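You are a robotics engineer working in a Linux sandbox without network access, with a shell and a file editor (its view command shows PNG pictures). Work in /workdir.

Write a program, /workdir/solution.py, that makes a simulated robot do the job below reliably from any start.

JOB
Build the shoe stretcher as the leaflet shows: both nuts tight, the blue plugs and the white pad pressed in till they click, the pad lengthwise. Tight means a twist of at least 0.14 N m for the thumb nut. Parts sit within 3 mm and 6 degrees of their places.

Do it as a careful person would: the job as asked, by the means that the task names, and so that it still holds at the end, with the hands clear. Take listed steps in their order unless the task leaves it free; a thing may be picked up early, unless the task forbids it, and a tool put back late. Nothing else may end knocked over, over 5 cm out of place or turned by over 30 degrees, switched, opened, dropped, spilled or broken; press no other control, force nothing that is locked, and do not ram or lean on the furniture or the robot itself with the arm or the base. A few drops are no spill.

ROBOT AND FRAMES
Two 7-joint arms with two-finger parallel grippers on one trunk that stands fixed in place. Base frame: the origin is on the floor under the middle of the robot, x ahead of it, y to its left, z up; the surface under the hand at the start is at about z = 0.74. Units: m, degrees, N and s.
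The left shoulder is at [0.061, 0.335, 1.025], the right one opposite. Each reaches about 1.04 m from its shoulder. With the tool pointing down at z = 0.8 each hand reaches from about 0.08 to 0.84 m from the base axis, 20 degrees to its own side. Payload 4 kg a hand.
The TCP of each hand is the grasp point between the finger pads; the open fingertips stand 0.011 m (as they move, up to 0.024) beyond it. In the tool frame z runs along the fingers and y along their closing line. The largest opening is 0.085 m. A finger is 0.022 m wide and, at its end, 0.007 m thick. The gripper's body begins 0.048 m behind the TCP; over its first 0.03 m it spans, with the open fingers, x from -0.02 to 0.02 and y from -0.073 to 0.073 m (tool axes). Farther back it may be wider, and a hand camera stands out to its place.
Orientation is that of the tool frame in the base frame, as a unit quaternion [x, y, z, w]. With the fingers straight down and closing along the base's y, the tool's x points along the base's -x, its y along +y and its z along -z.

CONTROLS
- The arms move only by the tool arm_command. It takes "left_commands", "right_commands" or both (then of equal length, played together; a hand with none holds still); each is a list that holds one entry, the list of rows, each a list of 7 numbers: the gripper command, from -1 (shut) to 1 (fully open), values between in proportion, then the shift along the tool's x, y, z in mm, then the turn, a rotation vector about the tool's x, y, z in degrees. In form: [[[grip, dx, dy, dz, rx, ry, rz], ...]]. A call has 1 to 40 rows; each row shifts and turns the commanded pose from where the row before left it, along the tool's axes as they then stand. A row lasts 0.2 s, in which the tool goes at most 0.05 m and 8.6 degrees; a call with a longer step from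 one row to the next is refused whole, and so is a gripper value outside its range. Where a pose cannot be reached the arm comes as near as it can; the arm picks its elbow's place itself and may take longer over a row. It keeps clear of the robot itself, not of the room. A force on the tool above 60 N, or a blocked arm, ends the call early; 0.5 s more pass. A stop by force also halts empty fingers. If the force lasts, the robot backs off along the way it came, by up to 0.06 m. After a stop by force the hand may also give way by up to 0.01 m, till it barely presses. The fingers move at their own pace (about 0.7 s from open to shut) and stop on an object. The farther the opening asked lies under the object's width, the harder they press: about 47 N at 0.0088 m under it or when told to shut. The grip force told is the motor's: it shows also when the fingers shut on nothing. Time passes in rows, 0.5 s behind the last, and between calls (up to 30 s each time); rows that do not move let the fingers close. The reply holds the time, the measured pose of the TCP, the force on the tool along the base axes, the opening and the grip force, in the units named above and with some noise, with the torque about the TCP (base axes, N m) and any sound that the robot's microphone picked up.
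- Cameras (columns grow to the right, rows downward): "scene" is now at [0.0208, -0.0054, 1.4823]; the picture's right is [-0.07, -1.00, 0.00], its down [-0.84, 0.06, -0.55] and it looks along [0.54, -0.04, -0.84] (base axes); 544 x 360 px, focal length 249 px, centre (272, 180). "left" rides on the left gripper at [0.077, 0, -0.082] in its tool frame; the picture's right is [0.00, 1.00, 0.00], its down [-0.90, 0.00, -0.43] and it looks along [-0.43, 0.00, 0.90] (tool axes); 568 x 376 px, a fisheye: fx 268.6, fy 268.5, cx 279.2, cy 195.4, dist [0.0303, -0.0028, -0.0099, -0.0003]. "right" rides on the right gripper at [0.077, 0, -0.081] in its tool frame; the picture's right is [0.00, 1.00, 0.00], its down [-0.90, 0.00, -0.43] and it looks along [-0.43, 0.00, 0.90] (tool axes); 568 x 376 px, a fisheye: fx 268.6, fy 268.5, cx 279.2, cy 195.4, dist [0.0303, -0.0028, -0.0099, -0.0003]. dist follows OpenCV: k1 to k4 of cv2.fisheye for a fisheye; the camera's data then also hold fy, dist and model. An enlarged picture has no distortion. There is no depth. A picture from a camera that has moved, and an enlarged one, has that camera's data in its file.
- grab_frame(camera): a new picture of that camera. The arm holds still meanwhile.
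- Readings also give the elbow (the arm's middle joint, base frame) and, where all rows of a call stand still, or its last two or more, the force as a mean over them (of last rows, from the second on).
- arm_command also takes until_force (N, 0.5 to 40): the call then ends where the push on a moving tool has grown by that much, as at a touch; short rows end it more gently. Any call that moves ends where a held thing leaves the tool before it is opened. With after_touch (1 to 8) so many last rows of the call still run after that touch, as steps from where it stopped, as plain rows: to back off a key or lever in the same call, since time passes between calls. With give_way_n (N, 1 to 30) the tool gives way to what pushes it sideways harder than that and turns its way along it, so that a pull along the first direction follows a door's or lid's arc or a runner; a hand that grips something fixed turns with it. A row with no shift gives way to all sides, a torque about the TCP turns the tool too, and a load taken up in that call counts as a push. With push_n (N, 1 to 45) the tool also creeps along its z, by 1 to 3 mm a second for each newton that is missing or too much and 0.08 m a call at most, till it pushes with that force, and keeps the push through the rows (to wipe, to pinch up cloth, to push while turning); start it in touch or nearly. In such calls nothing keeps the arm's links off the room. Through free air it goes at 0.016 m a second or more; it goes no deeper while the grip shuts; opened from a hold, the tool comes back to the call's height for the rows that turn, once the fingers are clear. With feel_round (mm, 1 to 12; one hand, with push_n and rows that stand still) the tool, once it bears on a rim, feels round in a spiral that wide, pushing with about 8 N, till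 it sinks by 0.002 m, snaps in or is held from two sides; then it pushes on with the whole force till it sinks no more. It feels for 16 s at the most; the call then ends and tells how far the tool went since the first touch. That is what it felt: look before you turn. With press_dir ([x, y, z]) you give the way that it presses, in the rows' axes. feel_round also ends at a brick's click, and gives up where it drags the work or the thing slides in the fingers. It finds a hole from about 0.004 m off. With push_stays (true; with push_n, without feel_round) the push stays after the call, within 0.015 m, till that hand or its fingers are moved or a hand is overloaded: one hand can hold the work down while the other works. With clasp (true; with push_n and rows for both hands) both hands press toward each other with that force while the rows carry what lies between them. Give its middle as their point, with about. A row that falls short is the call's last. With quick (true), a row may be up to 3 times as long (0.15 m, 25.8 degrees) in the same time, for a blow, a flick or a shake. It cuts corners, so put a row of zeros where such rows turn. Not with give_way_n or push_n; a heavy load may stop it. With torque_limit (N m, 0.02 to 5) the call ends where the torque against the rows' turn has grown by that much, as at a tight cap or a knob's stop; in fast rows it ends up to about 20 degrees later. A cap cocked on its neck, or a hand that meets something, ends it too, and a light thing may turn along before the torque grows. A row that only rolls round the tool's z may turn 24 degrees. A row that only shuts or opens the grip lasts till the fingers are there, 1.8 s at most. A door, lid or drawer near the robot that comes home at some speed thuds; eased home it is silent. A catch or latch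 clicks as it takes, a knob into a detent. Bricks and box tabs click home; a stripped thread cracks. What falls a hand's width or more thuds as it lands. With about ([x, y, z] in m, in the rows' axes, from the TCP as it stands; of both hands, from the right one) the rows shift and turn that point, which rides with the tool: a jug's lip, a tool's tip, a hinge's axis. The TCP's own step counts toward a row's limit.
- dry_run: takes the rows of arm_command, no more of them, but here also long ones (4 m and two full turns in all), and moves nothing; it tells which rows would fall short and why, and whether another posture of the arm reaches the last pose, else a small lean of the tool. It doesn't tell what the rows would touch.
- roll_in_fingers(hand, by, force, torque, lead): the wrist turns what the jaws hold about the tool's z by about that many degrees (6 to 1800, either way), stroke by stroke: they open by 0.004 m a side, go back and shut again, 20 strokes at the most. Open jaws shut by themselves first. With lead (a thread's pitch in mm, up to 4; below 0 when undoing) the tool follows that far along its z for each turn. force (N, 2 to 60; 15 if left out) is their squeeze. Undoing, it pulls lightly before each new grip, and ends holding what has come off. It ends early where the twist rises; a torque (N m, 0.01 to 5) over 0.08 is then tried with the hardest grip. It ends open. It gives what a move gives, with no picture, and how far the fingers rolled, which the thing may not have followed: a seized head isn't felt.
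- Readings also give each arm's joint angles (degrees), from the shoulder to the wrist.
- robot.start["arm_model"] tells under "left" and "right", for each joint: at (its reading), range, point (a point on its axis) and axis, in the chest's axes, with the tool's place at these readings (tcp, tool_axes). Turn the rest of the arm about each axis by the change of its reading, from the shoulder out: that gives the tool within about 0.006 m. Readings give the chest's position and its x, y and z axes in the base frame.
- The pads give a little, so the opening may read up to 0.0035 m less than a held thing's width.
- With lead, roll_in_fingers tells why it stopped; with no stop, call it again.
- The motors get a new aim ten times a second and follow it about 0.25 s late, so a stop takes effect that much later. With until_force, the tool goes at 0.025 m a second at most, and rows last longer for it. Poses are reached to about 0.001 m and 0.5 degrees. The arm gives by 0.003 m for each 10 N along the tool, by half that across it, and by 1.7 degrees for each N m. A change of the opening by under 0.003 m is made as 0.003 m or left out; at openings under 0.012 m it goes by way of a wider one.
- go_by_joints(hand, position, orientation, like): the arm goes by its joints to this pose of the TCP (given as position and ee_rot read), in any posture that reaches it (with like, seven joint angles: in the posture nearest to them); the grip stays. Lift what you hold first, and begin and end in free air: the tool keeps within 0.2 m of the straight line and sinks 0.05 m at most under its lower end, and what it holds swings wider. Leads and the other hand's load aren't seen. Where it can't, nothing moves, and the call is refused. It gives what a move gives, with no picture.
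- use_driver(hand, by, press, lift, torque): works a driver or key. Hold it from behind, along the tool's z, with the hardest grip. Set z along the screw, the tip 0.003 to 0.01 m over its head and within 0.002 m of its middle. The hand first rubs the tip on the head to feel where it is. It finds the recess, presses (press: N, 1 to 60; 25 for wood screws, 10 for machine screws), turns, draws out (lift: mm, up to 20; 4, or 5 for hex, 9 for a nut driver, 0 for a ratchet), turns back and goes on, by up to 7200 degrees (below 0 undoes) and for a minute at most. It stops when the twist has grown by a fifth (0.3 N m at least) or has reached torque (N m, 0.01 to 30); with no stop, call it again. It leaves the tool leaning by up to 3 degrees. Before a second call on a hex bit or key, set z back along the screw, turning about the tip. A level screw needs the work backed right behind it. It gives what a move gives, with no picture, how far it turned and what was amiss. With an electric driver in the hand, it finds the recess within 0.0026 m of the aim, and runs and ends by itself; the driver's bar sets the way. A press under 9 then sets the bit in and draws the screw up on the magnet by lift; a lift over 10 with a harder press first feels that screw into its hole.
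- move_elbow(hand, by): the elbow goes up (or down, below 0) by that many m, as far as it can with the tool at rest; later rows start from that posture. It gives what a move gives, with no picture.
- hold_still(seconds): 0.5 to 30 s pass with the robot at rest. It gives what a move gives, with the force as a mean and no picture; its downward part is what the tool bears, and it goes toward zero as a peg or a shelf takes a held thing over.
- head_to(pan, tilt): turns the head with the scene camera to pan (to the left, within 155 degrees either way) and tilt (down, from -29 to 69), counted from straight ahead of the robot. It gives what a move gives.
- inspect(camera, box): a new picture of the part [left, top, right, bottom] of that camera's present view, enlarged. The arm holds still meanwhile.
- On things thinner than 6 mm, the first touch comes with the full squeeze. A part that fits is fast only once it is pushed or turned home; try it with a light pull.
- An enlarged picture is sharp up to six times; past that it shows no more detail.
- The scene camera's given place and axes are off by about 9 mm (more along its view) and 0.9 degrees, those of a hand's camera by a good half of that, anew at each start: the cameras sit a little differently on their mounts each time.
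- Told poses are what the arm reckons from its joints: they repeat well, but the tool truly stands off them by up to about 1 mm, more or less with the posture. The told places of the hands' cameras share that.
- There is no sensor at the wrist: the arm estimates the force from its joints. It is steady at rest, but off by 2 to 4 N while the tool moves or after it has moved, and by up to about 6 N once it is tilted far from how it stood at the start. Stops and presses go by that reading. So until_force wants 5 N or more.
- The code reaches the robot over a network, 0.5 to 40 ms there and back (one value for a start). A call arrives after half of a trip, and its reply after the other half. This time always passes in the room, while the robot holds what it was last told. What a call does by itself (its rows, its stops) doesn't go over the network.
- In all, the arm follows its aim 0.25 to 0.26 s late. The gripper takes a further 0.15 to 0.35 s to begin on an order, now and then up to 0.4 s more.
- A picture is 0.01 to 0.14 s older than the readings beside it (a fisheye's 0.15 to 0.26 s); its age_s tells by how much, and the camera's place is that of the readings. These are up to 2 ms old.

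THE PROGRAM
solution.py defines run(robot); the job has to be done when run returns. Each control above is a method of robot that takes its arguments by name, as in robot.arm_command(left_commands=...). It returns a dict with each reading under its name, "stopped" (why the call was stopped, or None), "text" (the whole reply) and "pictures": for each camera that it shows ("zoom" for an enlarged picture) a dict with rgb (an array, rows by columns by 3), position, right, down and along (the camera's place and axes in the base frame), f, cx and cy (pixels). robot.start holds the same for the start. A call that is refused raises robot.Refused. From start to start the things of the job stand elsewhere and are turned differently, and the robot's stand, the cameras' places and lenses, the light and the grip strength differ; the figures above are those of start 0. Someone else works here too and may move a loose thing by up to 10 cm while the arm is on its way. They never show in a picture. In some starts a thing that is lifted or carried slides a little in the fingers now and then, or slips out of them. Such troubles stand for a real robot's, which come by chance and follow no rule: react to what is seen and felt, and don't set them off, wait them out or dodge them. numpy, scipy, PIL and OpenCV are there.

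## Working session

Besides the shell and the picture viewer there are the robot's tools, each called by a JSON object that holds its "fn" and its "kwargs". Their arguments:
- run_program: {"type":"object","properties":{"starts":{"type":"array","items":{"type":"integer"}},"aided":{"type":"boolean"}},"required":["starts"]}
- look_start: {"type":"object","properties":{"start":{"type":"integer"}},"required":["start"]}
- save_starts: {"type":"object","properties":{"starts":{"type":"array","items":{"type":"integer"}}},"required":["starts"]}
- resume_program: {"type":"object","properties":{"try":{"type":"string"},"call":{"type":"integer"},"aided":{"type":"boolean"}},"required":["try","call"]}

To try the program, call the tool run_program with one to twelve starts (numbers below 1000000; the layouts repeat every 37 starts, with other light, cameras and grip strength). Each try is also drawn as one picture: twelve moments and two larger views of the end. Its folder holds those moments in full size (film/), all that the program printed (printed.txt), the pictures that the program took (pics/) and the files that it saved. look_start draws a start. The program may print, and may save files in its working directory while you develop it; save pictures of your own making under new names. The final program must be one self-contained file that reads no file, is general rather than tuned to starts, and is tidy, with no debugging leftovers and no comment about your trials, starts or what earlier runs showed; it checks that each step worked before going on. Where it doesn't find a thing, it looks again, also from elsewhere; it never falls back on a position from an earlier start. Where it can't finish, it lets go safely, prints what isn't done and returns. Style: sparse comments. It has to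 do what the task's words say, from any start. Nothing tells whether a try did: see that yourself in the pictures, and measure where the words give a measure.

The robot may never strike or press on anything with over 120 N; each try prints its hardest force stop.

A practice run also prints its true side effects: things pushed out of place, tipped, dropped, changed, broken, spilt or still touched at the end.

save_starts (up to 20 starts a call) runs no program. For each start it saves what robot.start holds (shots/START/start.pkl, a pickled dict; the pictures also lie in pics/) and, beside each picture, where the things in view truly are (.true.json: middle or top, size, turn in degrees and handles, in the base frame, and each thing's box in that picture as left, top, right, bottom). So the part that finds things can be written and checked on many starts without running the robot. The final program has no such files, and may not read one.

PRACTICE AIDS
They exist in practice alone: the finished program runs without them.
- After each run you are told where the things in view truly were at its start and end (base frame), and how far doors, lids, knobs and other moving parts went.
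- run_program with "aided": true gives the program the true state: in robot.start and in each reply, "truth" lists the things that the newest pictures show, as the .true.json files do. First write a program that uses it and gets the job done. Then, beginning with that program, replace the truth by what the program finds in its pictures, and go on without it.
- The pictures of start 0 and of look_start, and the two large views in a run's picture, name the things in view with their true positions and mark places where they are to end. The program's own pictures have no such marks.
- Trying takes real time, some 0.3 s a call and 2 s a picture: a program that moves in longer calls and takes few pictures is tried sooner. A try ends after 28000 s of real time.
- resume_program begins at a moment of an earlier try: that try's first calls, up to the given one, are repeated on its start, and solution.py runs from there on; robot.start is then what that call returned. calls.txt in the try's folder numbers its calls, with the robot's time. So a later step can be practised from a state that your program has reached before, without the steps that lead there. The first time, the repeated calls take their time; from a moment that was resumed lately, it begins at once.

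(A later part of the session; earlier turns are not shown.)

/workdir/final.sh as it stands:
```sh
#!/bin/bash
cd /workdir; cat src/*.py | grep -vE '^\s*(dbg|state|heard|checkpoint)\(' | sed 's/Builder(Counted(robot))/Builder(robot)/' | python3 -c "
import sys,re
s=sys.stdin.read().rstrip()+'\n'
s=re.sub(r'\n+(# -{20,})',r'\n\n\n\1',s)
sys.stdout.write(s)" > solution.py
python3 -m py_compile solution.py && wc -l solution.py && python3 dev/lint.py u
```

```bash
cd /workdir; cat src/h_job.py
```

```text
# ---------------------------------------------------------------- the job

SNUG, TIGHT = 0.07, 0.35
TRIES = 20

# How high a plug or the pad stands in its socket before it clicks.
PROUD = 4.0

# Shifts of the aim, in the tool's frame, with which a part is offered to its pins.
OFFERS = [(0, 0)] + [(x * sign, y * sign) for x, y in ((1.3, 0), (0.7, 1.2), (-0.7, 1.2), (2.6, 0), (2, 1.2), (-2, 1.2))
                     for sign in (1, -1)]

# Where the fingertips push a part home, and their opening.
PRESSING = {SPINDLE: ((-25, 0, 4), 0), HEEL: ((2, 0, 46), 0), LEFT_TOE: ((24, 0, 34), 0), RIGHT_TOE: ((24, 0, 34), 0),
            SPACER: ((0, 0, 8), 11), PLATE: ((0, 0, 4.8), 0), PLUG: ((0, 0, 13), 0), PAD: ((0, 0, 14.5), 0)}


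def camera_over(hand, target, distance, yaw, slant=0.0):
    """The tool pose that puts the camera this far from target, looking down or slanted outward."""
    return pointing_down(target, yaw) @ turn(Y, 25.5 + slant) @ CAMERA_AXES @ shift(0, 0, -distance) @ inv(hand.mount)


def look_ahead(hand, shape, pose):
    """A picture, in the tool's frame, of a part between or before the fingers."""
    centre = apply(pose, shape.centre)
    return hand.shoot_ahead(centre, shape.radius + 10) if shape.radius < 50 else hand.shoot_ahead([25, 0, centre[2]], 70)


class Builder:
    def __init__(self, robot):
        self.robot, self.world = robot, World()
        self.hands = [Hand(robot, name) for name in HANDS]
        self.searches, self.attempt = 0, 1
        self.offers, self.chance = itertools.cycle(OFFERS), np.random.default_rng(0)

    @property
    def bar(self):
        return self.world.all(BAR)[0]

    def other(self, hand):
        return self.hands[hand is self.hands[0]]

    # ---- moving

    def go(self, hand, goal):
        """Follow a free way toward goal; tells whether the hand got there."""
        other = self.other(hand)
        if hand.follow(route(hand, goal, Obstacles(self.world, [hand.load], [hand_cloud(other.pose, other.width)])), 3):
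            hand.stuck = True
            raise Trouble(f"the {hand.name} arm was stopped on its way")
        dbg('   travel',hand.name,delta(goal,hand.pose),hand.reading('joint angles').round(),best_posture(hand.name,goal).round())
        return np.less(gap(hand.pose, goal), (4, 2)).all()

    def travel(self, hand, goal, alone=True):
        for _ in range(2):
            if alone:
                self.park(self.other(hand))
            if self.go(hand, goal) or (np.less(gap(hand.pose, goal), (12, 5)).all() and self.go(hand, goal)):
                return
            hand.stuck = True
            if not alone:
                break
        raise Trouble(f"the {hand.name} arm fell short")

    def untwist(self, hand):
        other = self.other(hand)
        if gap(other.pose, other.home)[0] > 40:
            self.go(other, other.upright(other.home[:3, 3]) if other.twisted else other.home)
        self.go(hand, hand.upright(hand.clearing))
        dbg('   >> untwist',hand.name,hand.twisted)
        if hand.twisted:
            hand.repose()

    def park(self, hand):
        for either in reversed(self.hands):
            if either.twisted:
                self.untwist(either)
        if gap(hand.pose, hand.home)[0] > 40:
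            self.travel(hand, hand.home, alone=False)

    def withdraw(self):
        """Get both hands clear of whatever they touch, keeping their loads."""
        for hand in sorted(self.hands, key=lambda hand: bool(hand.load)):
            if gap(hand.pose, hand.home)[0] > 40 and hand.level < TABLE + 200 and not hand.withdrawn:
                if hand.load:
                    hand.rise(np.clip(TABLE + 110 - hand.level, 0, 70), 5, 1)
                else:
                    hand.release(5)
                    hand.move(hand.pose @ shift(0, 0, -55), 10, 1)
                hand.withdrawn = True

    # ---- looking

    def survey(self, aside=0 * X):
        """Wide pictures of the whole table."""
        views = []
        for hand in sorted(self.hands, key=lambda hand: hand.twisted):
            if hand.twisted:
                with contextlib.suppress(self.robot.Refused):
                    hand.repose()
            home = shift(0, 0, 130) @ hand.home
            raised = shift(0, 0, max(home[2, 3] - hand.level, 0)) @ hand.pose
            hand.opening = OPEN
            hand.follow(between(hand.pose, raised, 40, 8) + hand.arc(raised, home))
        for hand in self.hands:
            for x, y, slant in ((730, 440, 0), (730, 150, 0), (450, 150, -15), (450, 440, -15)):
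                target = aside + [x, y * SIDE[hand.name], TABLE]
                hand.follow(hand.arc(hand.pose, camera_over(hand, target, 450, 0, slant), 45), 3)
                if hand.mount is hand.told_mount:
                    hand.find_mount()
                views.append(hand.shoot(target, 292))
            for view in views[-4:]:
                view.camera = view.tool @ hand.mount
        return views

    def view_from(self, target, aside):
        """Bring a camera high over a place, this far aside if it can get there; returns its hand."""
        obstacles, inward = Obstacles(self.world), unit(([600, 0, 0] - target) * [1, 1, 0])
        options = []
        for hand, off, yaw, slant in itertools.product(self.hands, (0, 90, 180), (0, 30, -30), (-30, -15, 0, 15, 30)):
            T = camera_over(hand, target + aside + inward * off, 380, yaw, slant)
            cost = abs(slant) / 5 + off / 10 + gap(hand.pose, T)[0] / 100 - target[1] * SIDE[hand.name] / 50
            options.append((cost + strain(hand.name, T), hand, T))
        best = cheapest(options, lambda option: 0 if obstacles.clearance(*option[1:], OPEN) > 20 else np.inf)
        if not best:
            raise Trouble("no hand can look there")
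        _, hand, T = best
        hand.opening = OPEN
        self.travel(hand, T)
        return hand

    def look_around(self, target, radius):
        """Two pictures of a place, each time from elsewhere."""
        aside = apply(turn(Z, 70 * self.searches), X)
        return [self.view_from(target, aside * far).shoot(target, radius) for far in (70, -70)]

    def examine(self, views, on_top=False):
        """Take in pictures and look closer at what they turn up."""
        known = list(self.world.things)
        if not on_top:
            self.world.update(views)
        self.world.discover(views, on_top=on_top)
        for thing in self.world.others(*known):
            if thing.shape not in FIXTURES:
                self.world.confirm(thing, self.look_around(thing.centre, thing.shape.radius + 30), close=True, least=0.35)
        return views

    def search(self):
        """Look where things were last seen; if a part is still missing, all over the table, and last on top of the other things."""
        self.searches += 1
        places, views = list(self.world.last_seen), []
        for k, place in enumerate(places):
            if all(np.linalg.norm(place - other) > 80 for other in places[:k]):
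                views = self.examine(self.look_around(place, 220))
        if not self.world.complete:
            for hand in self.hands:
                self.park(hand)
            views += self.examine(self.survey(apply(turn(Z, 70 * self.searches), X) * [25, 60, 0]))
        if self.world.work and not self.world.complete:
            self.examine(self.look_around(apply(self.bar.pose, [100, 0, 30]), 130), on_top=True)
        if not self.world.complete:
            self.examine(views, on_top=True)
        self.world.last_seen = []
        dbg('searched; missing',[s.name for s in self.world.missing()])

    def look_at(self, hand, thing):
        """Measure a lying thing from close by, and in case of doubt from a second place as well."""
        def shoot():
            target = thing.centre if thing.shape.radius < 100 else apply(hand.pose, [30, 0, 70])
            return hand.shoot(target, min(thing.shape.radius + 16, 130))

        views = [shoot()]
        if thing.height > 3 or (thing.shape is not BAR and 0.25 < self.world.refit(thing, views)[1] < CERTAIN):
            obstacles = Obstacles(self.world)
            options = [(strain(hand.name, T), T) for T in (hand.pose @ shift(x, y, -15) for x, y in grid((-30, -10), (-35, 35)))]
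            if aside := cheapest(options, lambda option: 0 if obstacles.clearance(hand, option[1], hand.width) > 15 else np.inf):
                hand.move(aside[1], 15, 3)
                views.append(shoot())
        if not self.world.confirm(thing, views, close=True, least=0.5):
            raise Trouble(f"the {thing.shape.name} is not where it was")

    def measure_hold(self, hand):
        """Measure how the load sits in the fingers, unless they hold it by its stem; returns by how much it has tilted."""
        shape, before = hand.load.shape, hand.hold
        if shape in PUSH_FITS and hand.load_width < 6:
            return 0.0
        view = look_ahead(hand, shape, before)
        if shape.small and in_sight(shape, before, view) < 0.3:
            return 0.0
        outline, pivot = outline_of(shape, plain=shape.small), np.array([0, 0, fingertip(hand.width) - 5])
        kept = refine(outline, [view], before, (1.5, 0.5, 0.5 if shape.small else 0.03, 0.1, 0.1, 3), (4, 2, 1, 0.7, 0.5), pivot)
        depths = np.arange(np.clip(pivot[2] + 4 - apply(before, shape.corners)[:, 2].min(), 1, 10))
        offsets = grid(range(-9, 10), [0], depths)
        slid = best_fit(outline, [view], turned(before, pivot, Y, range(-24, 25, 4)), offsets, 0.7, (3, 0.5, 0.3, 0.3, 6, 2), pivot=pivot)
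        if shape.small:
            straight = best_fit(outline, [view], [before], offsets, 0.7, (3, 0.5, 2, 0.1, 0.1, 3), pivot=pivot)
            slid = straight if straight[1] > slid[1] - 0.08 else slid
        dbg('hold',shape.name,view.n,'kept',delta(hand.hold,kept[0],pivot),round(kept[1],2),'slid',delta(hand.hold,slid[0],pivot),round(slid[1],2))
        hold, share = slid if slid[1] > kept[1] + 0.18 else kept
        if share > 0.4:
            hand.hold = hold
            hand.load.pose = hand.pose @ hold
        return angle(before[:3, 2], hand.hold[:3, 2])

    def measure_work(self, hand, step):
        """Measure the stretcher around a seat. The toe halves have play, so for a socket only its own half counts."""
        self.world.put_work(self.bar.pose)
        target = apply(self.bar.pose, step.seat[:3, 3] * [1, 0.3, 1] + step.entry * Z / 2)
        view = hand.shoot(target, 130 if step.shape is SPINDLE else 60)
        parts = [part for part in self.world.work if (part.seat is not step.seat or part.fast)
                 and (step.shape not in PUSH_FITS or part.seat[1, 3] * step.seat[1, 3] > 0)]
        outline = outline_of_work(parts, self.world.others(*parts))
        T, share = best_fit(outline, [view], turned(self.bar.pose, target, Z, (-3, -1.5, 0, 1.5, 3)),
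                            grid(range(-7, 8), range(-7, 8), [0]), 1, (3, 3, 0.1, 0.02, 0.02, 2), 2, target)
        dbg('work',view.n,delta(self.bar.pose,T,target),round(share,2))
        if share < 0.75:
            if not self.world.find_work([hand.shoot(target, 400)]):
                raise Trouble("the bar is not where it was", self.bar)
            if share < 0.4 or gap(T @ step.seat, self.bar.pose @ step.seat)[0] > 5:
                return view
        self.world.put_work(T)
        return view

    def measure_height(self, hand, step):
        """How far above its seat the part of this step sits."""
        thing = self.world.on_seat(step.seat)
        view = self.measure_work(hand, step)
        outline = outline_of(step.shape, self.world.others(thing), step.shape.small or step.shape is SPINDLE)
        slack = 0.3, 0.3, 0.5, 0.3, 0.3, 1.5
        low, high = (best_fit(outline, [view], [shift(0, 0, z) @ thing.pose for z in heights], np.zeros((1, 3)), 1, slack)
                     for heights in ([0], np.arange(4, step.entry + 2, 2)))
        dbg('height',view.n,delta(thing.pose,low[0]),round(low[1],2),delta(thing.pose,high[0])[2],round(high[1],2))
        T, share = high if high[1] > low[1] + (0.15 if thing.fast else 0.05) else low
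        if share > 0.5:
            return (T - thing.pose)[2, 3]
        if thing.fast:
            return 0.0
        thing.seat = None
        raise Trouble(f"the {step.shape.name} is not in its place", thing)

    # ---- taking and putting down

    def pick(self, grasp):
        hand, thing = grasp.hand, grasp.thing
        hand.opening = min(grasp.width + 30, OPEN)
        self.travel(hand, grasp.pose @ shift(0, 0, -65 if thing.shape is BAR else -50))
        before = thing.pose
        self.look_at(hand, thing)
        if gap(before, thing.pose)[1] > 30 or angle(before[2, :3], thing.pose[2, :3]) > 12:
            raise Trouble(f"the {thing.shape.name} lies otherwise than thought")
        grasp = grasp._replace(pose=thing.pose @ inv(before) @ grasp.pose)
        room, tightness = approach_room(Obstacles(self.world, [thing]), grasp)
        if tightness == np.inf:
            raise Trouble(f"the {thing.shape.name} is hemmed in")
        hand.opening = min(grasp.width + room, OPEN)
        # Fingers that shut on the rim of a head would shoot the part away, so they slide up to it along the stem.
        first = shift(*thing.pose[:2, 2] * -3.5 * grasp.on_stem) @ grasp.pose
        hand.move(first @ shift(0, 0, -48), settle=2)
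        if not hand.move(first, 5, 2, until_force=9) and grasp.on_stem:
            hand.set_opening(grasp.width + 5, 2)
            hand.move(grasp.pose, 2, 2, until_force=9)
        dbg('pick',hand.name,thing.shape.name,thing.centre,'lean',angle(grasp.pose[:3,2],-Z).round(),grasp.use,room,delta(grasp.pose,hand.pose),hand.reply['stopped'])
        if gap(hand.pose, grasp.pose)[0] > 2.5:
            raise Trouble(f"the fingers met something over the {thing.shape.name}", thing)
        hand.grasp(thing, grasp.pose, grasp.hold, grasp.width)
        hand.rise(60 if self.world.work and np.linalg.norm((thing.centre - self.bar.centre)[:2]) < 140 else 25, 10)

    def put_down(self, hand, places):
        thing, obstacles = hand.load, Obstacles(self.world, [hand.load])
        place = first_place(hand, hand.hold, hand.width, places, obstacles)
        if place is None:
            raise Trouble(f"there is no place for the {thing.shape.name}")
        self.travel(hand, shift(0, 0, 20) @ place @ inv(hand.hold))
        self.measure_hold(hand)
        hand.move(shift(0, 0, -0.5) @ place @ inv(hand.hold), 3, 1, until_force=9)
        hand.release(14)
        hand.move(hand.pose @ shift(0, 0, -55), 20)

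    def put_aside(self, hand, takers):
        shape = hand.load.shape
        rank, spin = next_rest(shape, hand.hold)
        rest = shape.lying_on(hand.hold[2, :3]) if rank is None else shape.rests[rank] @ turn(Z, spin)
        self.put_down(hand, resting_places(self.world, hand.load, hand, takers, rest))

    def shove(self, hand, first, last, drags):
        hand.opening = 0
        self.travel(hand, first @ shift(0, 0, -55))
< truncated lines 288-372 >
... = best_fit(outline, [look_ahead(taker, shape, expected)], poses, grid(range(-7, 8), range(-7, 8), [0]), 0.7,
                               (0.7, 0.7, 0.7, 0.3, 0.3, 0.3 if shape.spins is ROUND else 3))
        dbg('pass',_N[0],delta(expected,seen),round(share,2),T[:3,2].round(1),taker.pose[:3,2].round(1))
        if share < 0.45:
            raise Trouble(f"the {shape.name} has turned in the fingers")
        goal = taker.pose @ seen @ inv(hold)
        taker.opening = width + 12
        taker.move(goal @ shift(0, 0, (inv(goal) @ taker.pose)[2, 3]), settle=1)
        taker.move(goal, 4, 2, until_force=9)
        if gap(taker.pose, goal)[0] > 3:
            raise Trouble(f"the fingers met something before the {shape.name}")
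        taker.grasp(thing, goal, hold, width)
        dbg('both',taker.width,giver.width,taker.reading('force'),delta(goal,taker.pose))
        giver.release(16)
        giver.move(giver.pose @ shift(0, 0, -70), 15)
        return taker

    def place_bar(self):
        if not self.world.all(BAR):
            raise Trouble("the bar was not found")
        bar = self.bar
        sites = building_sites(self.world, bar)
        if not sites:
            raise Trouble("there is no room to build")
        dbg('site',sites[0][:2,3],heading(sites[0][:3,0]))
        if gap(sites[0], bar.pose) > (0.1, 0.1):
            grasp = self.plan_grasp([bar], [], lambda *_, rest: sites)
            self.pick(grasp)
            self.put_down(grasp.hand, sites)
            grasp.hand.set_opening(OPEN, 3)
            self.look_at(grasp.hand, bar)
        bar.seat = np.eye(4)

    # ---- fitting

    def hover(self, hands, step, hold, height, back=0):
        """Bring the best placed of these hands over a seat; returns it and the seat, turned as suits that hand."""
        options = [(cost + gap(hand.pose, self.bar.pose @ seat)[0] / 50, hand, seat)
                   for hand in hands for cost, seat in self.seat_poses(hand, step, hold)]
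        if not options:
            raise Trouble(f"the place for the {step.shape.name} is out of reach")
        _, hand, seat = min(options, key=lambda option: option[0])
        self.travel(hand, shift(0, 0, height) @ self.bar.pose @ seat @ inv(hold) @ shift(-back))
        return hand, seat

    def aim(self, hand, step):
        """Bring the load over its pins and measure both; returns the tool's pose for the seated part."""
        for _ in range(3):
            if angle(hand.hold[:3, 2], -Z) > 20:
                raise Trouble(f"the {step.shape.name} has tilted in the fingers")
            _, seat = self.hover([hand], step, hand.hold, step.entry + 28, 4 if step.shape.small else 22)
            expected = self.bar.pose @ seat
            self.measure_hold(hand)
            self.measure_work(hand, step)
            if np.less(gap(expected, self.bar.pose @ seat), (10, 6)).all():
                break
        return self.bar.pose @ seat @ inv(hand.hold)

    def sinks_to(self, hand, level, slack):
        """Lower the load gently; tells whether it went along. A toe half that catches tilts in the fingers unfelt."""
        hand.rise(level - hand.level, 1.5, 1, until_force=7)
        dbg('  sinks',round(hand.level-level,1),hand.reading('force'))
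        return hand.level < level + slack and (hand.load.shape not in TOES or self.measure_hold(hand) < 4.5)

    def offer(self, hand, step, seated):
        """Try the load on its pins or in its socket; tells whether it went on."""
        hand.close_in(shift(0, 0, step.entry + 2) @ seated)
        hand.snapped = False
        hand.spiral((1.4, 0), 3, seated[2, 3] + step.entry - 2.5)
        level = hand.level
        if step.shape in PUSH_FITS:
            # The pad also sinks a little when it tips over on the socket's rim.
            return hand.press(16) or hand.level < level - (3.5 if step.shape is PAD else 1)
        return self.sinks_to(hand, seated[2, 3] + step.entry - 8, 5.3)

    def enter(self, hand, step):
        """Offer the load with one aim after another till it goes on; returns the tool's pose for the seated part."""
        for count in range(len(OFFERS)):
            if count % 3 == 0 or step.shape in TOES:
                seated = self.aim(hand, step)
            offset = next(self.offers)
            T = seated @ shift(*hand.bias + offset)
            dbg('aimed',offset,hand.bias)
            if self.offer(hand, step, T):
                hand.bias, self.offers = np.clip(hand.bias + np.divide(offset, 2), -1.3, 1.3), itertools.cycle(OFFERS)
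                return T
            hand.rise(T[2, 3] + step.entry + 10 - hand.level, 5, 1)
        raise Trouble(f"the {step.shape.name} does not go on")

    def slide_down(self, hand, step, seated):
        """Lower the load along its pins; tells whether it got far enough to be let go."""
        shoulder_level = seated[2, 3] + step.entry - THREAD
        if step.shape not in (SPINDLE, HEEL):
            # The studs have a shoulder below their thread, which only a well centred part passes.
            hand.spiral((2.4, 0), 4, shoulder_level + 1.5)
            hand.spiral((1, 0), 3, shoulder_level - 2.5)
        if step.shape in TOES:
            down = self.sinks_to(hand, shoulder_level - 8, 4) and hand.lower(seated[2, 3] + 8)
        else:
            down = hand.lower(seated[2, 3])
        state(self,hand,seated,'seated')
        return down or hand.level < seated[2, 3] + (12 if step.shape in TOES else 3.5)

    def slide_on(self, hand, step):
        for _ in range(3):
            seated = self.enter(hand, step)
            if self.slide_down(hand, step, seated):
                return
            hand.rise(seated[2, 3] + step.entry + 10 - hand.level, 4, 1)
        raise Trouble(f"the {step.shape.name} sticks on its pins")

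    def snap_in(self, hand):
        """Push the load into its socket; the fingers keep it straight."""
        hand.load.fast = hand.press(25, 32, 39, 45)
        hand.ease_off()
        hand.release(5)

    def run_down(self, hand):
        """Turn the nut between the fingers till it is snug."""
        nut, hand.load = hand.load, None
        low = (self.bar.pose @ nut.seat @ inv(fitting_hold(NUT)))[:3, 3] + 3 * Z
        for by in (540, 1000, 1000, 1000, 1000):
            stopped = hand.roll(by, SNUG)
            dbg('roll',round(hand.level-low[2]+3,1),stopped,sounds(hand)[:2])
            if stopped and hand.level < low[2] + 1:
                nut.fast = "twist" in stopped
                break
            hand.move(pointing_down(low, heading(hand.pose[:3, 0])), 3, 1, until_force=9)

    def tighten(self, hand, step):
        """Tighten a snug nut while the other hand keeps the stretcher from turning."""
        hold = fitting_hold(NUT)
        helpers = [self.other(turner) for turner in (hand, self.other(hand)) if any(self.seat_poses(turner, step, hold))]
        helper = steadying_pose(self.world, helpers, step.seat)[0]
        if helper is hand:
            hand = self.visit([self.other(helper)], step)
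            self.measure_work(hand, step)
        _, T, helper.opening = steadying_pose(self.world, [helper], step.seat)
        self.travel(helper, shift(0, 0, 45) @ T, alone=False)
        before = self.bar.pose
        self.measure_work(hand, step)
        if gap(before @ step.seat, self.bar.pose @ step.seat)[0] > 5:
            raise Trouble("the bar is not where it was", self.bar)
        helper.move(T, 5, 1, until_force=8)
        state(self,helper,T,'steady')
        if gap(helper.pose, T)[0] > 10:
            raise Trouble("the fingers did not get astride the stretcher", self.bar)
        self.reach(hand, step, 1)
        for _ in range(5):
            twisted = "twist" in (hand.roll(240, TIGHT) or "")
            dbg('tight',twisted,sounds(hand)[:2])
            still = abs(hand.reply.get("fingers rolled", 0)) < 20
            if still:
                break
        if not (twisted and still):
            raise Trouble("the thumb nut does not get tight", self.bar)
        hand.rise(50)
        helper.rise(45)

    def visit(self, hands, step):
        for hand in hands:
            hand.opening = FITTING_GRIP[step.shape].width + 9
        return self.hover(hands, step, fitting_hold(step.shape), 50)[0]

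    def reach(self, hand, step, height):
        """Come down on a fitted part, to this height above where it is gripped."""
        T = pointing_down((self.bar.pose @ step.seat @ inv(fitting_hold(step.shape)))[:3, 3] + height * Z, heading(hand.pose[:3, 0]))
        hand.move(shift(0, 0, 20) @ T, 15, 1)
        hand.move(T, 4, 1, until_force=9)

    def regrip(self, hand, thing):
        """Shut the fingers on a fitted part, which no longer counts as fitted if they miss it."""
        seat, thing.seat = thing.seat, None
        hand.grasp(thing, hand.pose, fitting_hold(thing.shape), FITTING_GRIP[thing.shape].width)
        thing.seat = seat

    def mount(self, step):
        hand = self.fetch(step)
        thing = hand.load
        try:
            (self.enter if step.shape in (NUT, *PUSH_FITS) else self.slide_on)(hand, step)
        except Trouble as trouble:
            # A part that slips out right over its pins may have fallen into place.
            miss = (thing.pose - self.bar.pose @ step.seat)[:3, 3]
            if trouble.lost is thing and np.linalg.norm(miss[:2]) < 6 and miss[2] < step.entry + 35:
                thing.seat = step.seat
            raise
        thing.seat = step.seat
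        if step.shape is NUT:
            self.run_down(hand)
        elif step.shape in PUSH_FITS:
            self.snap_in(hand)
        else:
            hand.release(5)
        hand.rise(50, settle=2)
        return hand

    def press_home(self, hand, thing, height, forces=(12, 16)):
        """Push a part down with the fingertips and feel whether it is home."""
        point, opening = PRESSING[thing.shape]
        T = pointing_down(apply(thing.pose, point) + fingertip(opening) * Z, heading(hand.pose[:3, 0]))
        hand.snapped = False
        hand.set_opening(opening, 2)
        hand.move(shift(0, 0, hand.level - T[2, 3]) @ T)
        hand.move(shift(0, 0, height - 1) @ T, 4, 1, until_force=9)
        thing.fast = hand.press(*forces)
        hand.ease_off()
        height = hand.level - T[2, 3]
        dbg('pressed',thing.shape.name,round(height,1),thing.fast,hand.reading('force'))
        hand.rise(50)
        if abs(height + 0.5) > 2.5 and not thing.fast:
            thing.pose, thing.seat = shift(0, 0, max(height, 0)) @ thing.pose, None
            raise Trouble(f"the {thing.shape.name} does not go home", thing if height < 0 else None)

    def snap_home(self, hand, step):
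        """Grip a plug or pad that has not clicked anew and push again; the fingertips are the last resort."""
        thing = self.world.on_seat(step.seat)
        for _ in range(3):
            hand.opening, hand.snapped = FITTING_GRIP[step.shape].width + 9, False
            self.reach(hand, step, PROUD)
            self.regrip(hand, thing)
            self.snap_in(hand)
            hand.rise(50, settle=2)
            self.measure_height(hand, step)
            if thing.fast:
                return
        self.press_home(hand, thing, PROUD, (32, 45))

    def screw_home(self, hand, step, height):
        """Make sure that a nut is snug on the plate; take it off again if it does not get there."""
        nut = self.world.on_seat(step.seat)
        if height > 3 or not nut.fast:
            self.reach(hand, step, height + 1)
            self.regrip(hand, nut)
            self.run_down(hand)
            hand.rise(50, settle=2)
            height = self.measure_height(hand, step)
        if height > 3 or not nut.fast:
            self.reach(hand, step, height)
            nut.fast = False
            if any(hand.roll(-1080, TIGHT) for _ in range(3)) and hand.width < FITTING_GRIP[NUT].width + 2:
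                nut.seat = None
                hand.grasp(nut, hand.pose, fitting_hold(NUT), FITTING_GRIP[NUT].width)
            raise Trouble("the thumb nut does not run down")

    def fit(self, step):
        hand = self.visit(self.hands, step) if self.world.on_seat(step.seat) else self.mount(step)
        thing, height = self.world.on_seat(step.seat), self.measure_height(hand, step)
        if step.shape is NUT:
            self.screw_home(hand, step, height)
            self.tighten(hand, step)
        elif step.shape in PUSH_FITS:
            if not thing.fast:
                self.snap_home(hand, step)
        elif height > 2 or step.shape in TOES or self.attempt > 1:
            self.press_home(hand, thing, height)

    # ---- the whole

    def insist(self, action, *arguments):
        """Do a step; after trouble, empty the hands, look again and try anew."""
        for attempt in range(1, TRIES + 1):
            try:
                self.attempt = attempt
                if attempt > 1:
                    self.empty_hands()
                    self.find_parts()
                return action(*arguments)
            except (Trouble, self.robot.Refused) as trouble:
                dbg('!! TROUBLE',attempt,trouble,_CALLS[0])
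                checkpoint(self,f't{_CALLS[0]}')
                if getattr(trouble, "lost", None):
                    self.world.forget(trouble.lost)
                if attempt == TRIES:
                    raise

    def empty_hands(self):
        self.withdraw()
        for hand in self.hands:
            if hand.load:
                self.put_aside(hand, self.hands)

    def find_parts(self):
        if not self.world.table:
            views = self.survey()
            self.world.find_table(views)
            self.world.find_leaflet(views)
            for tumbled in (False, True):
                self.world.discover(views, tumbled)
            dbg('survey; missing',[s.name for s in self.world.missing()],[h.mount is h.told_mount for h in self.hands])
        self.search()

    def stand_clear(self):
        for _ in range(3):
            with contextlib.suppress(Trouble, self.robot.Refused):
                self.empty_hands()
                for hand in self.hands:
                    self.park(hand)
                return
        for hand in self.hands:
            if hand.load:
                with contextlib.suppress(Trouble, self.robot.Refused):
                    hand.rise(TABLE - hand.level, 5, until_force=8)
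                    hand.release(14)
                    hand.rise(100)


def run(robot):
    builder = Builder(Counted(robot))
    done = 0
    try:
        builder.insist(builder.find_parts)
        checkpoint(builder,'survey')
        builder.insist(builder.place_bar)
        for step in STEPS:
            checkpoint(builder,done)
            builder.insist(builder.fit, step)
            done += 1
        print("The shoe stretcher is built.")
    except (Trouble, robot.Refused) as trouble:
        print(f"Gave up: {trouble}. Not fitted: {', '.join(step.shape.name for step in STEPS[done:])}.")
    builder.stand_clear()
```

```bash
cd /workdir
./final.sh; cp solution.py final_v3.py; sed -n 286,374p src/h_job.py
```

```text
2076 solution.py
unused ['TOE_SEATS', 'run', 'side'] []
        hand.opening = 0
        self.travel(hand, first @ shift(0, 0, -55))
        touched = hand.move(first, 5, 1, until_force=9)
        if drags:
            hand.follow([], 5, push_n=9)
            hand.move(last @ inv(first) @ hand.pose, 4, push_n=9)
            hand.ease_off()
        elif not touched:
            hand.move(last, 5, 1, until_force=9)
        dbg('pick-drag' if drags else 'pick-push',hand.name,first[:3,3],delta(first,hand.pose),hand.reply['stopped'])
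        hand.move(hand.pose @ shift(0, 0, -55), 10)

    def plan_grasp(self, things, fitters, places):
        """The best grasp of one of these things that gets it to a fitter, or else to a better place or way of lying."""
        shape, obstacles = things[0].shape, {thing: Obstacles(self.world, [thing]) for thing in things}
        options = []
        for grasp in (grasp for thing in things for grasp in grasps(self.hands, thing)):
            cost = grasp.cost + self.chance.uniform(0, 3 * max(self.attempt - 2, 0))
            if grasp.use == "pass" and shape not in PUSH_FITS:
                options.append(grasp._replace(cost=cost + 20))
            elif grasp.use != "carry" and (grasp.hand if grasp.use == "fit" else self.other(grasp.hand)) in fitters:
                options.append(grasp._replace(cost=cost))
            else:
                options.append(grasp._replace(cost=cost + 12, use="carry"))

        @functools.cache
        def places_for(thing, hand, rank, spin):
            return [] if rank is None else places(thing, hand, rest=shape.rests[rank] @ turn(Z, spin))

        def extra_cost(grasp):
            cost = approach_room(obstacles[grasp.thing], grasp)[1]
            if cost < np.inf and grasp.use == "carry":
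                rank, spin = next_rest(shape, grasp.hold)
                free = places_for(grasp.thing, grasp.hand, rank, spin)
                place = first_place(grasp.hand, grasp.hold, grasp.width, free, obstacles[grasp.thing])
                return np.inf if place is None else cost + 15 * rank
            return cost

        grasp = cheapest(options, extra_cost)
        if not grasp:
            if self.attempt > 1 and (move := freeing_move(self.world, self.hands, things[0], self.chance)):
                self.shove(*move)
            raise Trouble(f"no grasp reaches the {shape.name}", things[0])
        return grasp

    def seat_poses(self, hand, step, hold):
        """The ways a hand can bring a part so held onto its seat, as (cost, seat)."""
        for spin in step.shape.spins:
            seat = step.seat @ turn(Z, spin)
            T = self.bar.pose @ seat @ inv(hold)
            cost = max(strain(hand.name, T), strain(hand.name, shift(0, 0, step.entry + 35) @ T))
            if cost < np.inf:
                yield cost + 2 * (T[:3, 0] @ self.bar.pose[:3, 0]), seat

    def fetch(self, step):
        """Get a part for this step into a hand that can fit it."""
        shape = step.shape
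        fitters = [hand for hand in self.hands if any(self.seat_poses(hand, step, fitting_hold(shape)))]
        takers = [self.other(hand) for hand in fitters] if shape in PUSH_FITS else fitters
        if not self.world.loose(shape):
            raise Trouble(f"the {shape.name} was not found")
        if not fitters:
            raise Trouble(f"the place for the {shape.name} is out of reach", self.bar)
        for _ in range(5):
            grasp = self.plan_grasp(self.world.loose(shape), fitters, functools.partial(resting_places, self.world, takers=takers))
            self.pick(grasp)
            hand = self.pass_over(grasp.hand) if grasp.use == "pass" else grasp.hand
            if grasp.use == "fit" or (grasp.use == "pass" and shape in PUSH_FITS):
                return hand
            self.put_aside(hand, takers)
        raise Trouble(f"the {shape.name} cannot be taken the right way")

    def pass_over(self, giver):
        taker, thing, shape = self.other(giver), giver.load, giver.load.shape
        width, hold = TAKING_GRIP[shape].width, fitting_hold(shape, TAKING_GRIP)
        T, _, spin = meeting(self.world, giver, taker)
        self.travel(giver, T)
        self.measure_hold(giver)
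        thing.pose = thing.pose @ turn(Z, spin)
        taker.opening = width + 30
        self.travel(taker, thing.pose @ inv(hold) @ shift(0, 0, -70), alone=False)
        taker.move(thing.pose @ inv(hold) @ shift(0, 0, -22 if shape.small else -35), 15, 3)
        expected = inv(taker.pose) @ thing.pose
        fingers = Shape("fingers", None, [block(*box.T) for box in gripper_boxes(giver.width)[:6]])
        outline = outline_of(shape, [Thing(fingers, inv(taker.pose) @ giver.pose)], shape.small)
        poses = turned(expected, expected[:3, 3], Z, [0] if shape.spins is ROUND else range(-12, 13, 3))
        seen, share = best_fit(outline, [look_ahead(taker, shape, expected)], poses, grid(range(-7, 8), range(-7, 8), [0]), 0.7,
                               (0.7, 0.7, 0.7, 0.3, 0.3, 0.3 if shape.spins is ROUND else 3))
        dbg('pass',_N[0],delta(expected,seen),round(share,2),T[:3,2].round(1),taker.pose[:3,2].round(1))
```

```bash
cd /workdir; cat src/g_plan.py
```

```text
# ---------------------------------------------------------------- planning

# A grip, in the part's frame: the point between the pads, the closing line, the width, and how far the tips reach past the point.
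Grip = collections.namedtuple("Grip", "point axis width depth")
Grasp = collections.namedtuple("Grasp", "cost hand thing pose hold width on_stem use")
Step = collections.namedtuple("Step", "shape seat entry")

# The grip by which a part is fitted, from above.
FITTING_GRIP = {BAR: Grip((STUD_X, 0, 42), Y, 54, 20), SPINDLE: Grip((-25, 0, 0), Y, 8, 8), HEEL: Grip((2, 0, 27), Y, 55.7, 10),
                LEFT_TOE: Grip((58, 3.5, 17), Y, 39, 6), RIGHT_TOE: Grip((58, -3.5, 17), Y, 39, 6),
                SPACER: Grip((0, 0, 6.5), Y, 16, 5.5), PLATE: Grip((0, 0, 4.3), X, 22, 3.7), NUT: Grip((0, 0, 9), Y, 21.5, 7),
                PLUG: Grip((0, 0, 6), Y, 16, 4.5), PAD: Grip((0, 0, 6), Y, 19, 3.7)}

# A part that lies the wrong way up is turned over by passing it from one of these grips to the other hand.
GIVING_GRIPS = {PLUG: [Grip((0, 0, -12), Y, 5, 10.5)], PAD: [Grip((0, 0, -12), axis, 5, 10.5) for axis in (X, Y)],
                NUT: [Grip((0, 0, -8), Y, 14, 11.3)],
                **{toe: [Grip((x, y * side, 17), axis, 34.3, 9) for x in (4, 111) for axis, y in ((Y, 1.3), (Z, -4))]
                   for toe, side in zip(TOES, (1, -1))}}
TAKING_GRIP = FITTING_GRIP | {NUT: FITTING_GRIP[NUT]._replace(depth=3.5)}

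# These serve only to carry a part to a better place.
SPARE_GRIPS = {SPINDLE: [Grip((x, 0, 0), Y, 8, 6) for x in (-55, 10, 45)],
               HEEL: [Grip((-2.5, 0, 22), X, 58, 6), Grip((0, 0, 23), Z, 46, 5)],
               PLATE: [Grip((0, 0, 4.3), Y, 70, 3.7)], PLUG: [Grip((0, 0, 4), Y, 16, 6), Grip((0, 0, 2), Z, 22, 6)],
               PAD: [Grip((0, 0, 4), X, 34, 5), Grip((0, 0, 4), Y, 19, 5)], SPACER: [Grip((0, 0, 4), Z, 8, 5)],
               NUT: [Grip((0, 0, 6), Z, 12, 5), Grip((0, 0, 5), Y, 21.5, 6)]}

# These lift a part out of the gap between the toe halves.
SHALLOW_GRIPS = {PLUG: [Grip((0, 0, -12), Y, 5, 7), Grip((0, 0, 6), Y, 16, 0.5)],
                 PAD: [*(Grip((0, 0, -12), axis, 5, 7) for axis in (X, Y)), *(Grip((0, y, 7), X, 33, 0.5) for y in (3.5, -3.5))]}
PUSH_FITS = PLUG, PAD

# How the fingers stand in a grasp: their lean, and how far their lower edge may lie from the grip's point.
CENTRED = [(lean, (11, 8, 6, 4)) for lean in (0, 10, -10, 20, -20, 30, -30, 40, -40, 48, -48)]
OFF_CENTRE = [(lean, [edge]) for lean in (1, -1, 12, -12, 24, -24) for edge in (4, 18 if abs(lean) > 1 else 8)]

# The leaflet's steps: where each part sits on the bar, and how far above that it first meets its pins.
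TOE_SEATS = {side: shift(STUD_X, STUD_Y * side, DECK) for side in (1, -1)}
STEPS = ([Step(SPINDLE, shift(-15.5, 0, 15), 14), Step(HEEL, shift(-75, 0, DECK), 24)]
         + [Step(shape, TOE_SEATS[side], STUD_TOP - DECK) for shape, side in zip(TOES, (1, -1))]
         + [Step(SPACER, shift(STUD_X, STUD_Y * side, 38), 24) for side in (1, -1)] + [Step(PLATE, shift(STUD_X, 0, 46), 16)]
         + [Step(NUT, shift(STUD_X, STUD_Y * side, 51), 11) for side in (1, -1)]
         + [Step(shape, TOE_SEATS[side] @ shift(*SOCKETS[side][k], 34), 9)
            for shape, side, k in ((PLUG, 1, 0), (PLUG, 1, 1), (PLUG, -1, 1), (PAD, -1, 0))])
FOOTPRINT = np.concatenate([grid(range(-190, 50, 30), (-25, 25), [0]), grid(range(50, 211, 32), (-45, 0, 45), [0])])

# Where a hand can keep the work from turning: the place on the bar, the way outward, and the opening.
STEADYING_PLACES = (((-72, 0, 28), -1, 64), ((185, 26, 31), 1, 43))

BOX_MARGINS = np.array([0] * 6 + [3] * 6 + [4, 8, 8, 12, 12])


def box_gaps(T, width, points):
    """How far the points stay from each box of a hand at pose T."""
    boxes, points = gripper_boxes(width), apply(inv(T), points)
    points = points[(abs(points - [30, 0, -150]) < [125, 130, 230]).all(1)]
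    outside = np.maximum(np.maximum(boxes[:, None, 0] - points, points - boxes[:, None, 1]), 0)
    return np.sqrt(np.square(outside).sum(2).min(1, initial=50.0 ** 2))


def hand_cloud(T, width):
    return apply(T, np.concatenate([grid(*(np.linspace(a, b, int((b - a) / (5 if high[2] > -40 else 12)) + 2) for a, b in zip(low, high)))
                                    for low, high in gripper_boxes(width)]))


class Obstacles:
    def __init__(self, world, left_out=(), extra=()):
        self.world = world
        self.points = np.concatenate([np.zeros((1, 3)), *(thing.cloud for thing in world.others(*left_out)), *extra])

    def tree(self):
        return cKDTree(self.points)

    def clearance(self, hand, T, width):
        """How far a hand keeps from the things, the table and the wall along the table's right edge."""
        corners = apply(T, np.array([grid(*box.T) for box in gripper_boxes(width)]))
        gaps = box_gaps(T, width, self.points)
        gaps[2:] = np.minimum(gaps[2:], 3 * (corners[2:, :, 2].min(1) - TABLE - BOX_MARGINS[2:] / 2))
        outermost = min(corners[..., 1].min() + 20, outer_elbow(T) - 20 if hand.name == "right" else 0)
        return min((gaps - BOX_MARGINS).min(), outermost - self.world.table.min_bound[1])

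    def load_clearance(self, shape, T):
        points = apply(T, shape.cloud[::3])
        return min(self.tree.query(points, distance_upper_bound=50)[0].min(), 1.5 * (points[:, 2].min() - TABLE))


def floor_room(world, left_out):
    """A function that tells how far points on the table are from all things and from where the stretcher will stand."""
    points = [thing.cloud for thing in world.others(*left_out)]
    points += [apply(bar.pose, FOOTPRINT) for bar in world.all(BAR) if bar.seat is not None]
    tree = cKDTree(np.unique((np.concatenate(points)[:, :2] / 5).round(), axis=0) * 5)
    return lambda spots: np.minimum(tree.query(spots[..., :2])[0], world.inside_table(spots) - 45)


def tool_on(grip, down, aside=0.0, depth=None):
    """The tool's pose in the part's frame for a grip made along `down`."""
    return frame(grip.point, grip.axis, down) @ shift(aside, 0, (depth or grip.depth) - fingertip(grip.width))


def fitting_hold(shape, grips=FITTING_GRIP):
    return inv(tool_on(grips[shape], -Z))


def reach_down(grip, height, lean, edges):
    """How far aside and how deep a leaning finger can cover a point at this height, so far from its lower edge, or None."""
    sin, cos = abs(np.sin(np.radians(lean))), np.cos(np.radians(lean))
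    for edge in edges:
        depth = min(grip.depth, (height - edge * sin) / cos)
        if depth >= min(0.8 * grip.depth, 0.45 * edge):
            return -np.sign(lean) * (11 - edge), depth
    return None


def grasps(hands, thing):
    """All reachable grasps of a lying thing, each with its use: to fit it, to pass it on or only to carry it."""
    shape, floor = thing.shape, max(thing.corners[:, 2].min(), TABLE - 0.5)
    upright, raised = thing.pose[2, 2] > 0.9, thing.height > 3
    grips = [(grip, "carry" if upright else "pass", (1, -1)) for grip in GIVING_GRIPS.get(shape, [])]
    grips += [(grip, "carry", (1, -1)) for grip in SPARE_GRIPS.get(shape, [])]
    if shape not in PUSH_FITS or upright:
        grips += [(FITTING_GRIP[shape], "fit" if upright else "carry", [1]), (FITTING_GRIP[shape], "carry", [-1] * (len(shape.spins) == 1))]
    usual = len(grips)
    grips += [(grip, "carry", (1, -1)) for grip in SHALLOW_GRIPS.get(shape, []) if raised]
    for (rank, (grip, use, signs)), spin in itertools.product(enumerate(grips), shape.spins):
        pose = thing.pose @ turn(Z, spin)
        up, on_stem = pose[2, :3], grip.point[2] < 0
        if abs(up @ grip.axis) > 0.5 or (spin and grip.axis[2]):
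            continue
        for sign, (lean, edges), tilt in itertools.product(signs, CENTRED + OFF_CENTRE, (0, 5, -5, 10, -10, 15, -15)):
            drop = abs(np.sin(np.radians(tilt))) * (grip.width + 12) + abs(up @ grip.axis) * (grip.width / 2 + 14)
            drop += 2 * (raised and len(edges) == 1)
            if (on_stem and lean) or not (place := reach_down(grip, apply(pose, grip.point)[2] - floor - 0.7 - drop, lean, edges)):
                continue
            down = apply(turn(grip.axis * sign, -lean), unit(grip.axis * (up @ grip.axis) - up))
            square = tool_on(grip._replace(axis=grip.axis * sign), down, *place)
            tool = turned(square, np.array(grip.point), square[:3, 0], [tilt])[0]
            # A tilted grasp stays tilted, unless the part is round about that axis.
            true = tilt == 0 or shape is SPINDLE or (on_stem and abs(up[2]) < 0.2 and shape is not PAD)
            T, hold = pose @ tool, inv(turn(Z, spin) @ (square if true else tool))
            for hand in hands:
                cost = max(strain(hand.name, T), strain(hand.name, shift(0, 0, 110) @ T))
                cost += abs(lean) / 8 + abs(tilt) / 1.5 + 5 * (on_stem and not true) + 10 * (len(edges) == 1) + 10 * (rank >= usual)
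                if cost < np.inf:
                    yield Grasp(cost, hand, thing, T, hold, grip.width, on_stem, use if true and lean == 0 else "carry")


def approach_room(obstacles, grasp):
    """The best spare opening for a grasp, and what the tightness of the place costs."""
    best = 0, np.inf
    for room, tightness in ((5, 6), (9, 2), (14, 0)):
        opening = min(grasp.width + room, OPEN)
        if any(obstacles.clearance(grasp.hand, grasp.pose @ shift(0, 0, -back), opening) < room / 4 + back / 15 for back in (0, 25, 50)):
            break
        best = room, tightness
    return best


def cheapest(options, extra_cost, limit=2000):
    """The option with the least first item plus extra cost, which is only worked out where it can matter."""
    best, lowest = None, np.inf
    for option in sorted(options, key=lambda option: option[0])[:limit]:
        if option[0] >= lowest:
            break
        cost = option[0] + extra_cost(option)
        if cost < lowest:
            best, lowest = option, cost
    return best


def stretch(hand, points):
    """A rough cost for working with the tool pointing down over these points."""
    span = np.linalg.norm((points - shoulder(hand))[..., :2], axis=-1)
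    return np.where((span < 695) & (span > 290), (np.maximum(span - 600, 0) / 60) ** 2, np.inf)


def flat_poses(xs, ys, yaws):
    spins = np.array([turn(Z, yaw) for yaw in yaws])
    return (np.array([shift(*spot) for spot in grid(xs, ys, [TABLE])])[:, None] @ spins).reshape(-1, 4, 4)


def apply_all(poses, points):
    return np.einsum("nij,kj->nki", poses[:, :3, :3], points) + poses[:, None, :3, 3]


def building_sites(world, bar):
    """Poses for the bar with room for the whole stretcher in reach of both hands, the best first."""
    poses = np.concatenate([[bar.pose], flat_poses(range(330, 660, 15), range(-250, 251, 25), range(0, 360, 10))])
    room = floor_room(world, [bar])(apply_all(poses, FOOTPRINT)).min(1)
    cost = np.where(room > 8, (np.maximum(60 - room, 0) / 12) ** 2, np.inf)
    cost += np.linalg.norm(poses[:, :3, 3] - bar.centre, axis=1) / 300 - poses[:, :3, 0] @ bar.pose[:3, 0]
    cost += 12 * poses[:, 0, 0] ** 2
    cost[0] -= 4
    for step in STEPS:
        spots = apply_all(poses, [apply(step.seat, FITTING_GRIP[step.shape].point)])[:, 0]
        side = sum(thing.centre[1] for thing in world.all(step.shape)) * (-1 if step.shape in PUSH_FITS else 1)
        cost += np.minimum(*(stretch(hand, spots) + 4 * (side * SIDE[hand] < 0) for hand in HANDS))
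    return [poses[k] for k in np.argsort(cost)[:12] if cost[k] < np.inf]


def next_rest(shape, hold):
    """The most usual way of lying into which a hand that leans about its closing line can put a part: its rank and its spin."""
    options = [(rank, up @ hold[2, :3], spin) for rank, rest in enumerate(shape.rests) for spin in shape.spins
               for up in [(rest @ turn(Z, spin))[2, :3]] if abs(up @ hold[1, :3]) < 0.35 and (rank or shape is not SPINDLE)]
    return min((option for option in options if option[1] < -0.55), default=(None, 0, 0))[::2]


def resting_places(world, thing, carrier, takers, rest):
    """Free places to which the carrier can bring a part for one of the takers, the best first."""
    poses = flat_poses(range(360, 700, 30), range(-510, 511, 30), range(0, 360, 30)) @ rest
    box = grid(*zip(thing.shape.corners.min(0), thing.shape.centre, thing.shape.corners.max(0)))
    room = floor_room(world, [thing])(apply_all(poses, box[::2])).min(1)
    centres = apply_all(poses, [thing.shape.centre])[:, 0]
    cost = np.where(room > 20, (np.maximum(65 - room, 0) / 15) ** 2, np.inf) + np.linalg.norm(centres - thing.centre, axis=1) / 150
    cost += np.maximum(world.table.min_bound[1] + 250 - centres[:, 1], 0) / 20
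    # A part that is still to be turned over is best left with its top to one side, the way the hands lean best.
    cost += 3 * abs(poses[:, 0, :3] @ thing.shape.rests[0][2, :3])
    cost += np.min([stretch(hand.name, centres) for hand in takers], 0).clip(0, 30) + stretch(carrier.name, centres) / 4
    cost -= np.einsum("nij,ij->n", poses[:, :3, :3], thing.pose[:3, :3]) / 10
    return [poses[k] for k in np.argsort(cost)[:100] if cost[k] < np.inf]


def first_place(hand, hold, width, places, obstacles):
    """The first of the places where this hand can let go, raised as far as leaning fingers need."""
    pads = np.concatenate([grid(*box.T) for box in gripper_boxes(width)[:2]])
    for place in places:
        place = shift(0, 0, max(TABLE + 0.5 - apply(place @ inv(hold), pads)[:, 2].min(), 0)) @ place
        T = place @ inv(hold)
        if T[2, 2] < -0.55 and max(strain(hand.name, T), strain(hand.name, shift(0, 0, 110) @ T)) < 8:
            if obstacles.clearance(hand, T, min(width + 14, OPEN)) > 4:
                return place
    return None


def freeing_move(world, hands, thing, chance):
    """How the shut fingers get a hemmed-in part into the open: the hand, its first and last pose, and whether it drags or pushes."""
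    room, others, everything = floor_room(world, [thing]), Obstacles(world, [thing]), Obstacles(world)
    cloud, options = thing.cloud[::5], []
    top = np.append(thing.centre[:2], cloud[:, 2].max())
    costs = {True: chance.uniform(0, 6), False: chance.uniform(0, 6)}
    for bearing, length in itertools.product(heading(thing.pose[:3, 0]) + np.arange(0, 360, 15), (35, 70)):
        way = apply(turn(Z, bearing), X)
        rubbing = [np.mean(others.tree.query(cloud + way * far, distance_upper_bound=9)[0] < 5) for far in np.linspace(0, length, 6)]
        gain = np.minimum(room(cloud + way * length), 40).mean() - np.minimum(room(cloud), 40).mean() - 100 * (max(rubbing) - rubbing[0])
        behind = np.append((top + way * (((cloud - top) @ way).min() - 20))[:2], cloud[:, 2].min() + 2)
        spots = [(behind + np.cross(Z, way) * aside, False) for aside in (0, 8, -8)] + [(top + way * ahead, True) for ahead in (0, 7)]
        for hand, yaw, lean, (spot, drags) in itertools.product(hands, range(0, 360, 90), (0, 20, 35), spots):
            T = shift(*spot + lean / 5 * Z) @ turn(Y, -lean) @ pointing_down(fingertip(0) * Z, bearing + yaw)
            U = shift(*way * length) @ T
            if gain > 1 and (thing.height < 3 if drags else room(behind) > 6):
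                cost = max(strain(hand.name, T), strain(hand.name, U)) + lean / 5 + 3 * (yaw % 180 == 0) + costs[drags] - gain
                options.append((cost, hand, T, U, drags))

    def blocked(option):
        _, hand, T, U, drags = option
        gaps = itertools.chain(((others if drags else everything).clearance(hand, T @ shift(0, 0, -back), 0) for back in (0, 25, 50)),
                               (others.clearance(hand, pose, 0) for pose in between(T, U, 15, 8)))
        return 0 if all(free > (1.5 if drags else 3) for free in gaps) else np.inf

    best = cheapest(options, blocked)
    return best and best[1:]


def steadying_pose(world, helpers, seat):
    """Which hand can stand astride an end of the work while the nut on this seat is turned, its pose and its opening."""
    bar, options = world.all(BAR)[0].pose, []
    for helper, (point, outward, opening), lean in itertools.product(helpers, STEADYING_PLACES, (20, 28, 36)):
        T = bar @ frame(point, -Y * outward, apply(turn(Y, lean * outward), -Z)) @ shift(0, 0, 4 - fingertip(opening))
        crossing = -(T[1, 3] - (bar @ seat)[1, 3]) * SIDE[helper.name]
        cost = max(strain(helper.name, T), strain(helper.name, shift(0, 0, 70) @ T)) + crossing / 30 + abs(lean - 28) / 8
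        if crossing < 30:
            options.append((cost + 6 * helpers.index(helper), helper, T, opening))
    obstacles = Obstacles(world, world.work)
    best = cheapest(options, lambda option: 0 if obstacles.clearance(*option[1:]) > 4 else np.inf)
    if not best:
        raise Trouble("the stretcher cannot be steadied")
    return best[1:]


def meeting(world, giver, taker):
    """Tool poses for passing the giver's load to the taker, and the part's turn about its axis in the taker's grip."""
    shape, side = giver.load.shape, SIDE[giver.name]
    middle = np.array([480, max(world.table.min_bound[1] + 770, 0), TABLE])
    spots = middle + grid(range(-60, 121, 30), range(-60, 91, 30), [0])
    room = np.minimum(floor_room(world, [giver.load])(spots), 90)
    spot = spots[np.argmax(room - np.linalg.norm(spots - middle, axis=1) / 4)]
    obstacles, options = Obstacles(world, [giver.load]), []
    for spin in shape.spins:
        across = giver.hold @ turn(Z, spin) @ inv(fitting_hold(shape, TAKING_GRIP))
        gaps = box_gaps(across, TAKING_GRIP[shape].width + 12, hand_cloud(np.eye(4), giver.width)) - BOX_MARGINS
        if gaps[2:].min() < 2 or gaps[:2].min() < 0.5:
            continue
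        ways = itertools.product((spot, middle), (90, 150), (0, 25, 45, 65, 90), (0, -25, 25), range(0, 360, 45))
        for place, height, lean, bearing, roll in ways:
            T = turn(Z, bearing) @ turn(X, -side * lean) @ pointing_down([0, 0, 0], roll)
            T = shift(*place + height * Z - apply(T @ giver.hold, shape.centre)) @ T
            U = T @ across
            if U[2, 2] < 0.2 and U[1, 2] * side > 0.3 and min(T[2, 0], U[2, 0]) > -0.75:
                cost = strain(giver.name, T) + strain(taker.name, U) + height / 50 - 2 * U[2, 0] + 2 * (place is middle)
                options.append((cost + 2 * max(T[1, 2], U[1, 2]), T, U, spin))

    def unfit(option):
        poses = [(hand, T @ shift(0, 0, back)) for hand, T in zip((giver, taker), option[1:3]) for back in (0, -70)]
        free = obstacles.load_clearance(shape, option[1] @ giver.hold) > 25
        return 0 if free and all(strain(hand.name, T) < 12 and obstacles.clearance(hand, T, 60) > 15 for hand, T in poses) else np.inf

    best = cheapest(options, unfit)
    if not best:
        raise Trouble(f"the {shape.name} cannot be passed on")
    return best[1:]


def route(hand, goal, obstacles):
    """Poses that take the hand and its load to goal, no higher than needed."""
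    start, options = hand.pose, []
    width = max(hand.width, hand.opening)
    cramped = -obstacles.clearance(hand, start, width)

    def clearance(T):
        room = obstacles.clearance(hand, T, width) + max(cramped - gap(T, start)[0] / 4, 0)
        return min(room, obstacles.load_clearance(hand.load.shape, T @ hand.hold)) if hand.load else room

    for pull, height in itertools.product((0, 90, 200), (65, 95, 125, 165, 230, 340)):
        ends = [shift(*unit((shoulder(hand.name) - T[:3, 3]) * [1, 0.3, 0]) * pull * (T[0, 3] > 600)) @ T for T in (start, goal)]
        A, B = (shift(0, 0, max(TABLE + height - T[2, 3], 0)) @ T for T in ends)
        if strain(hand.name, B) == np.inf:
            continue
        up, over, down = between(start, A, 30, 8), hand.arc(A, B), between(B, goal, 30, 8)
        awkward = np.mean([strain(hand.name, T) == np.inf for T in over])
        worst = min(clearance(T) + max(0, 16 - min(gap(T, start)[0], gap(T, goal)[0]) / 3) for T in over)
        worst = min([worst] + [clearance(T) + 14 for T in up + down])
        poses = up + [A] * (len(up) > 1) + over + [B] * (len(down) > 1) + down
        options.append((min(worst - 15, 8 - 3 * awkward) if awkward else worst, poses))
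        if options[-1][0] > 16:
            break
    worst, poses = max(options, key=lambda option: option[0], default=(0, None))
    if worst < 5:
        hand.stuck = True
        raise Trouble(f"the {hand.name} hand has no free way")
    return poses
```

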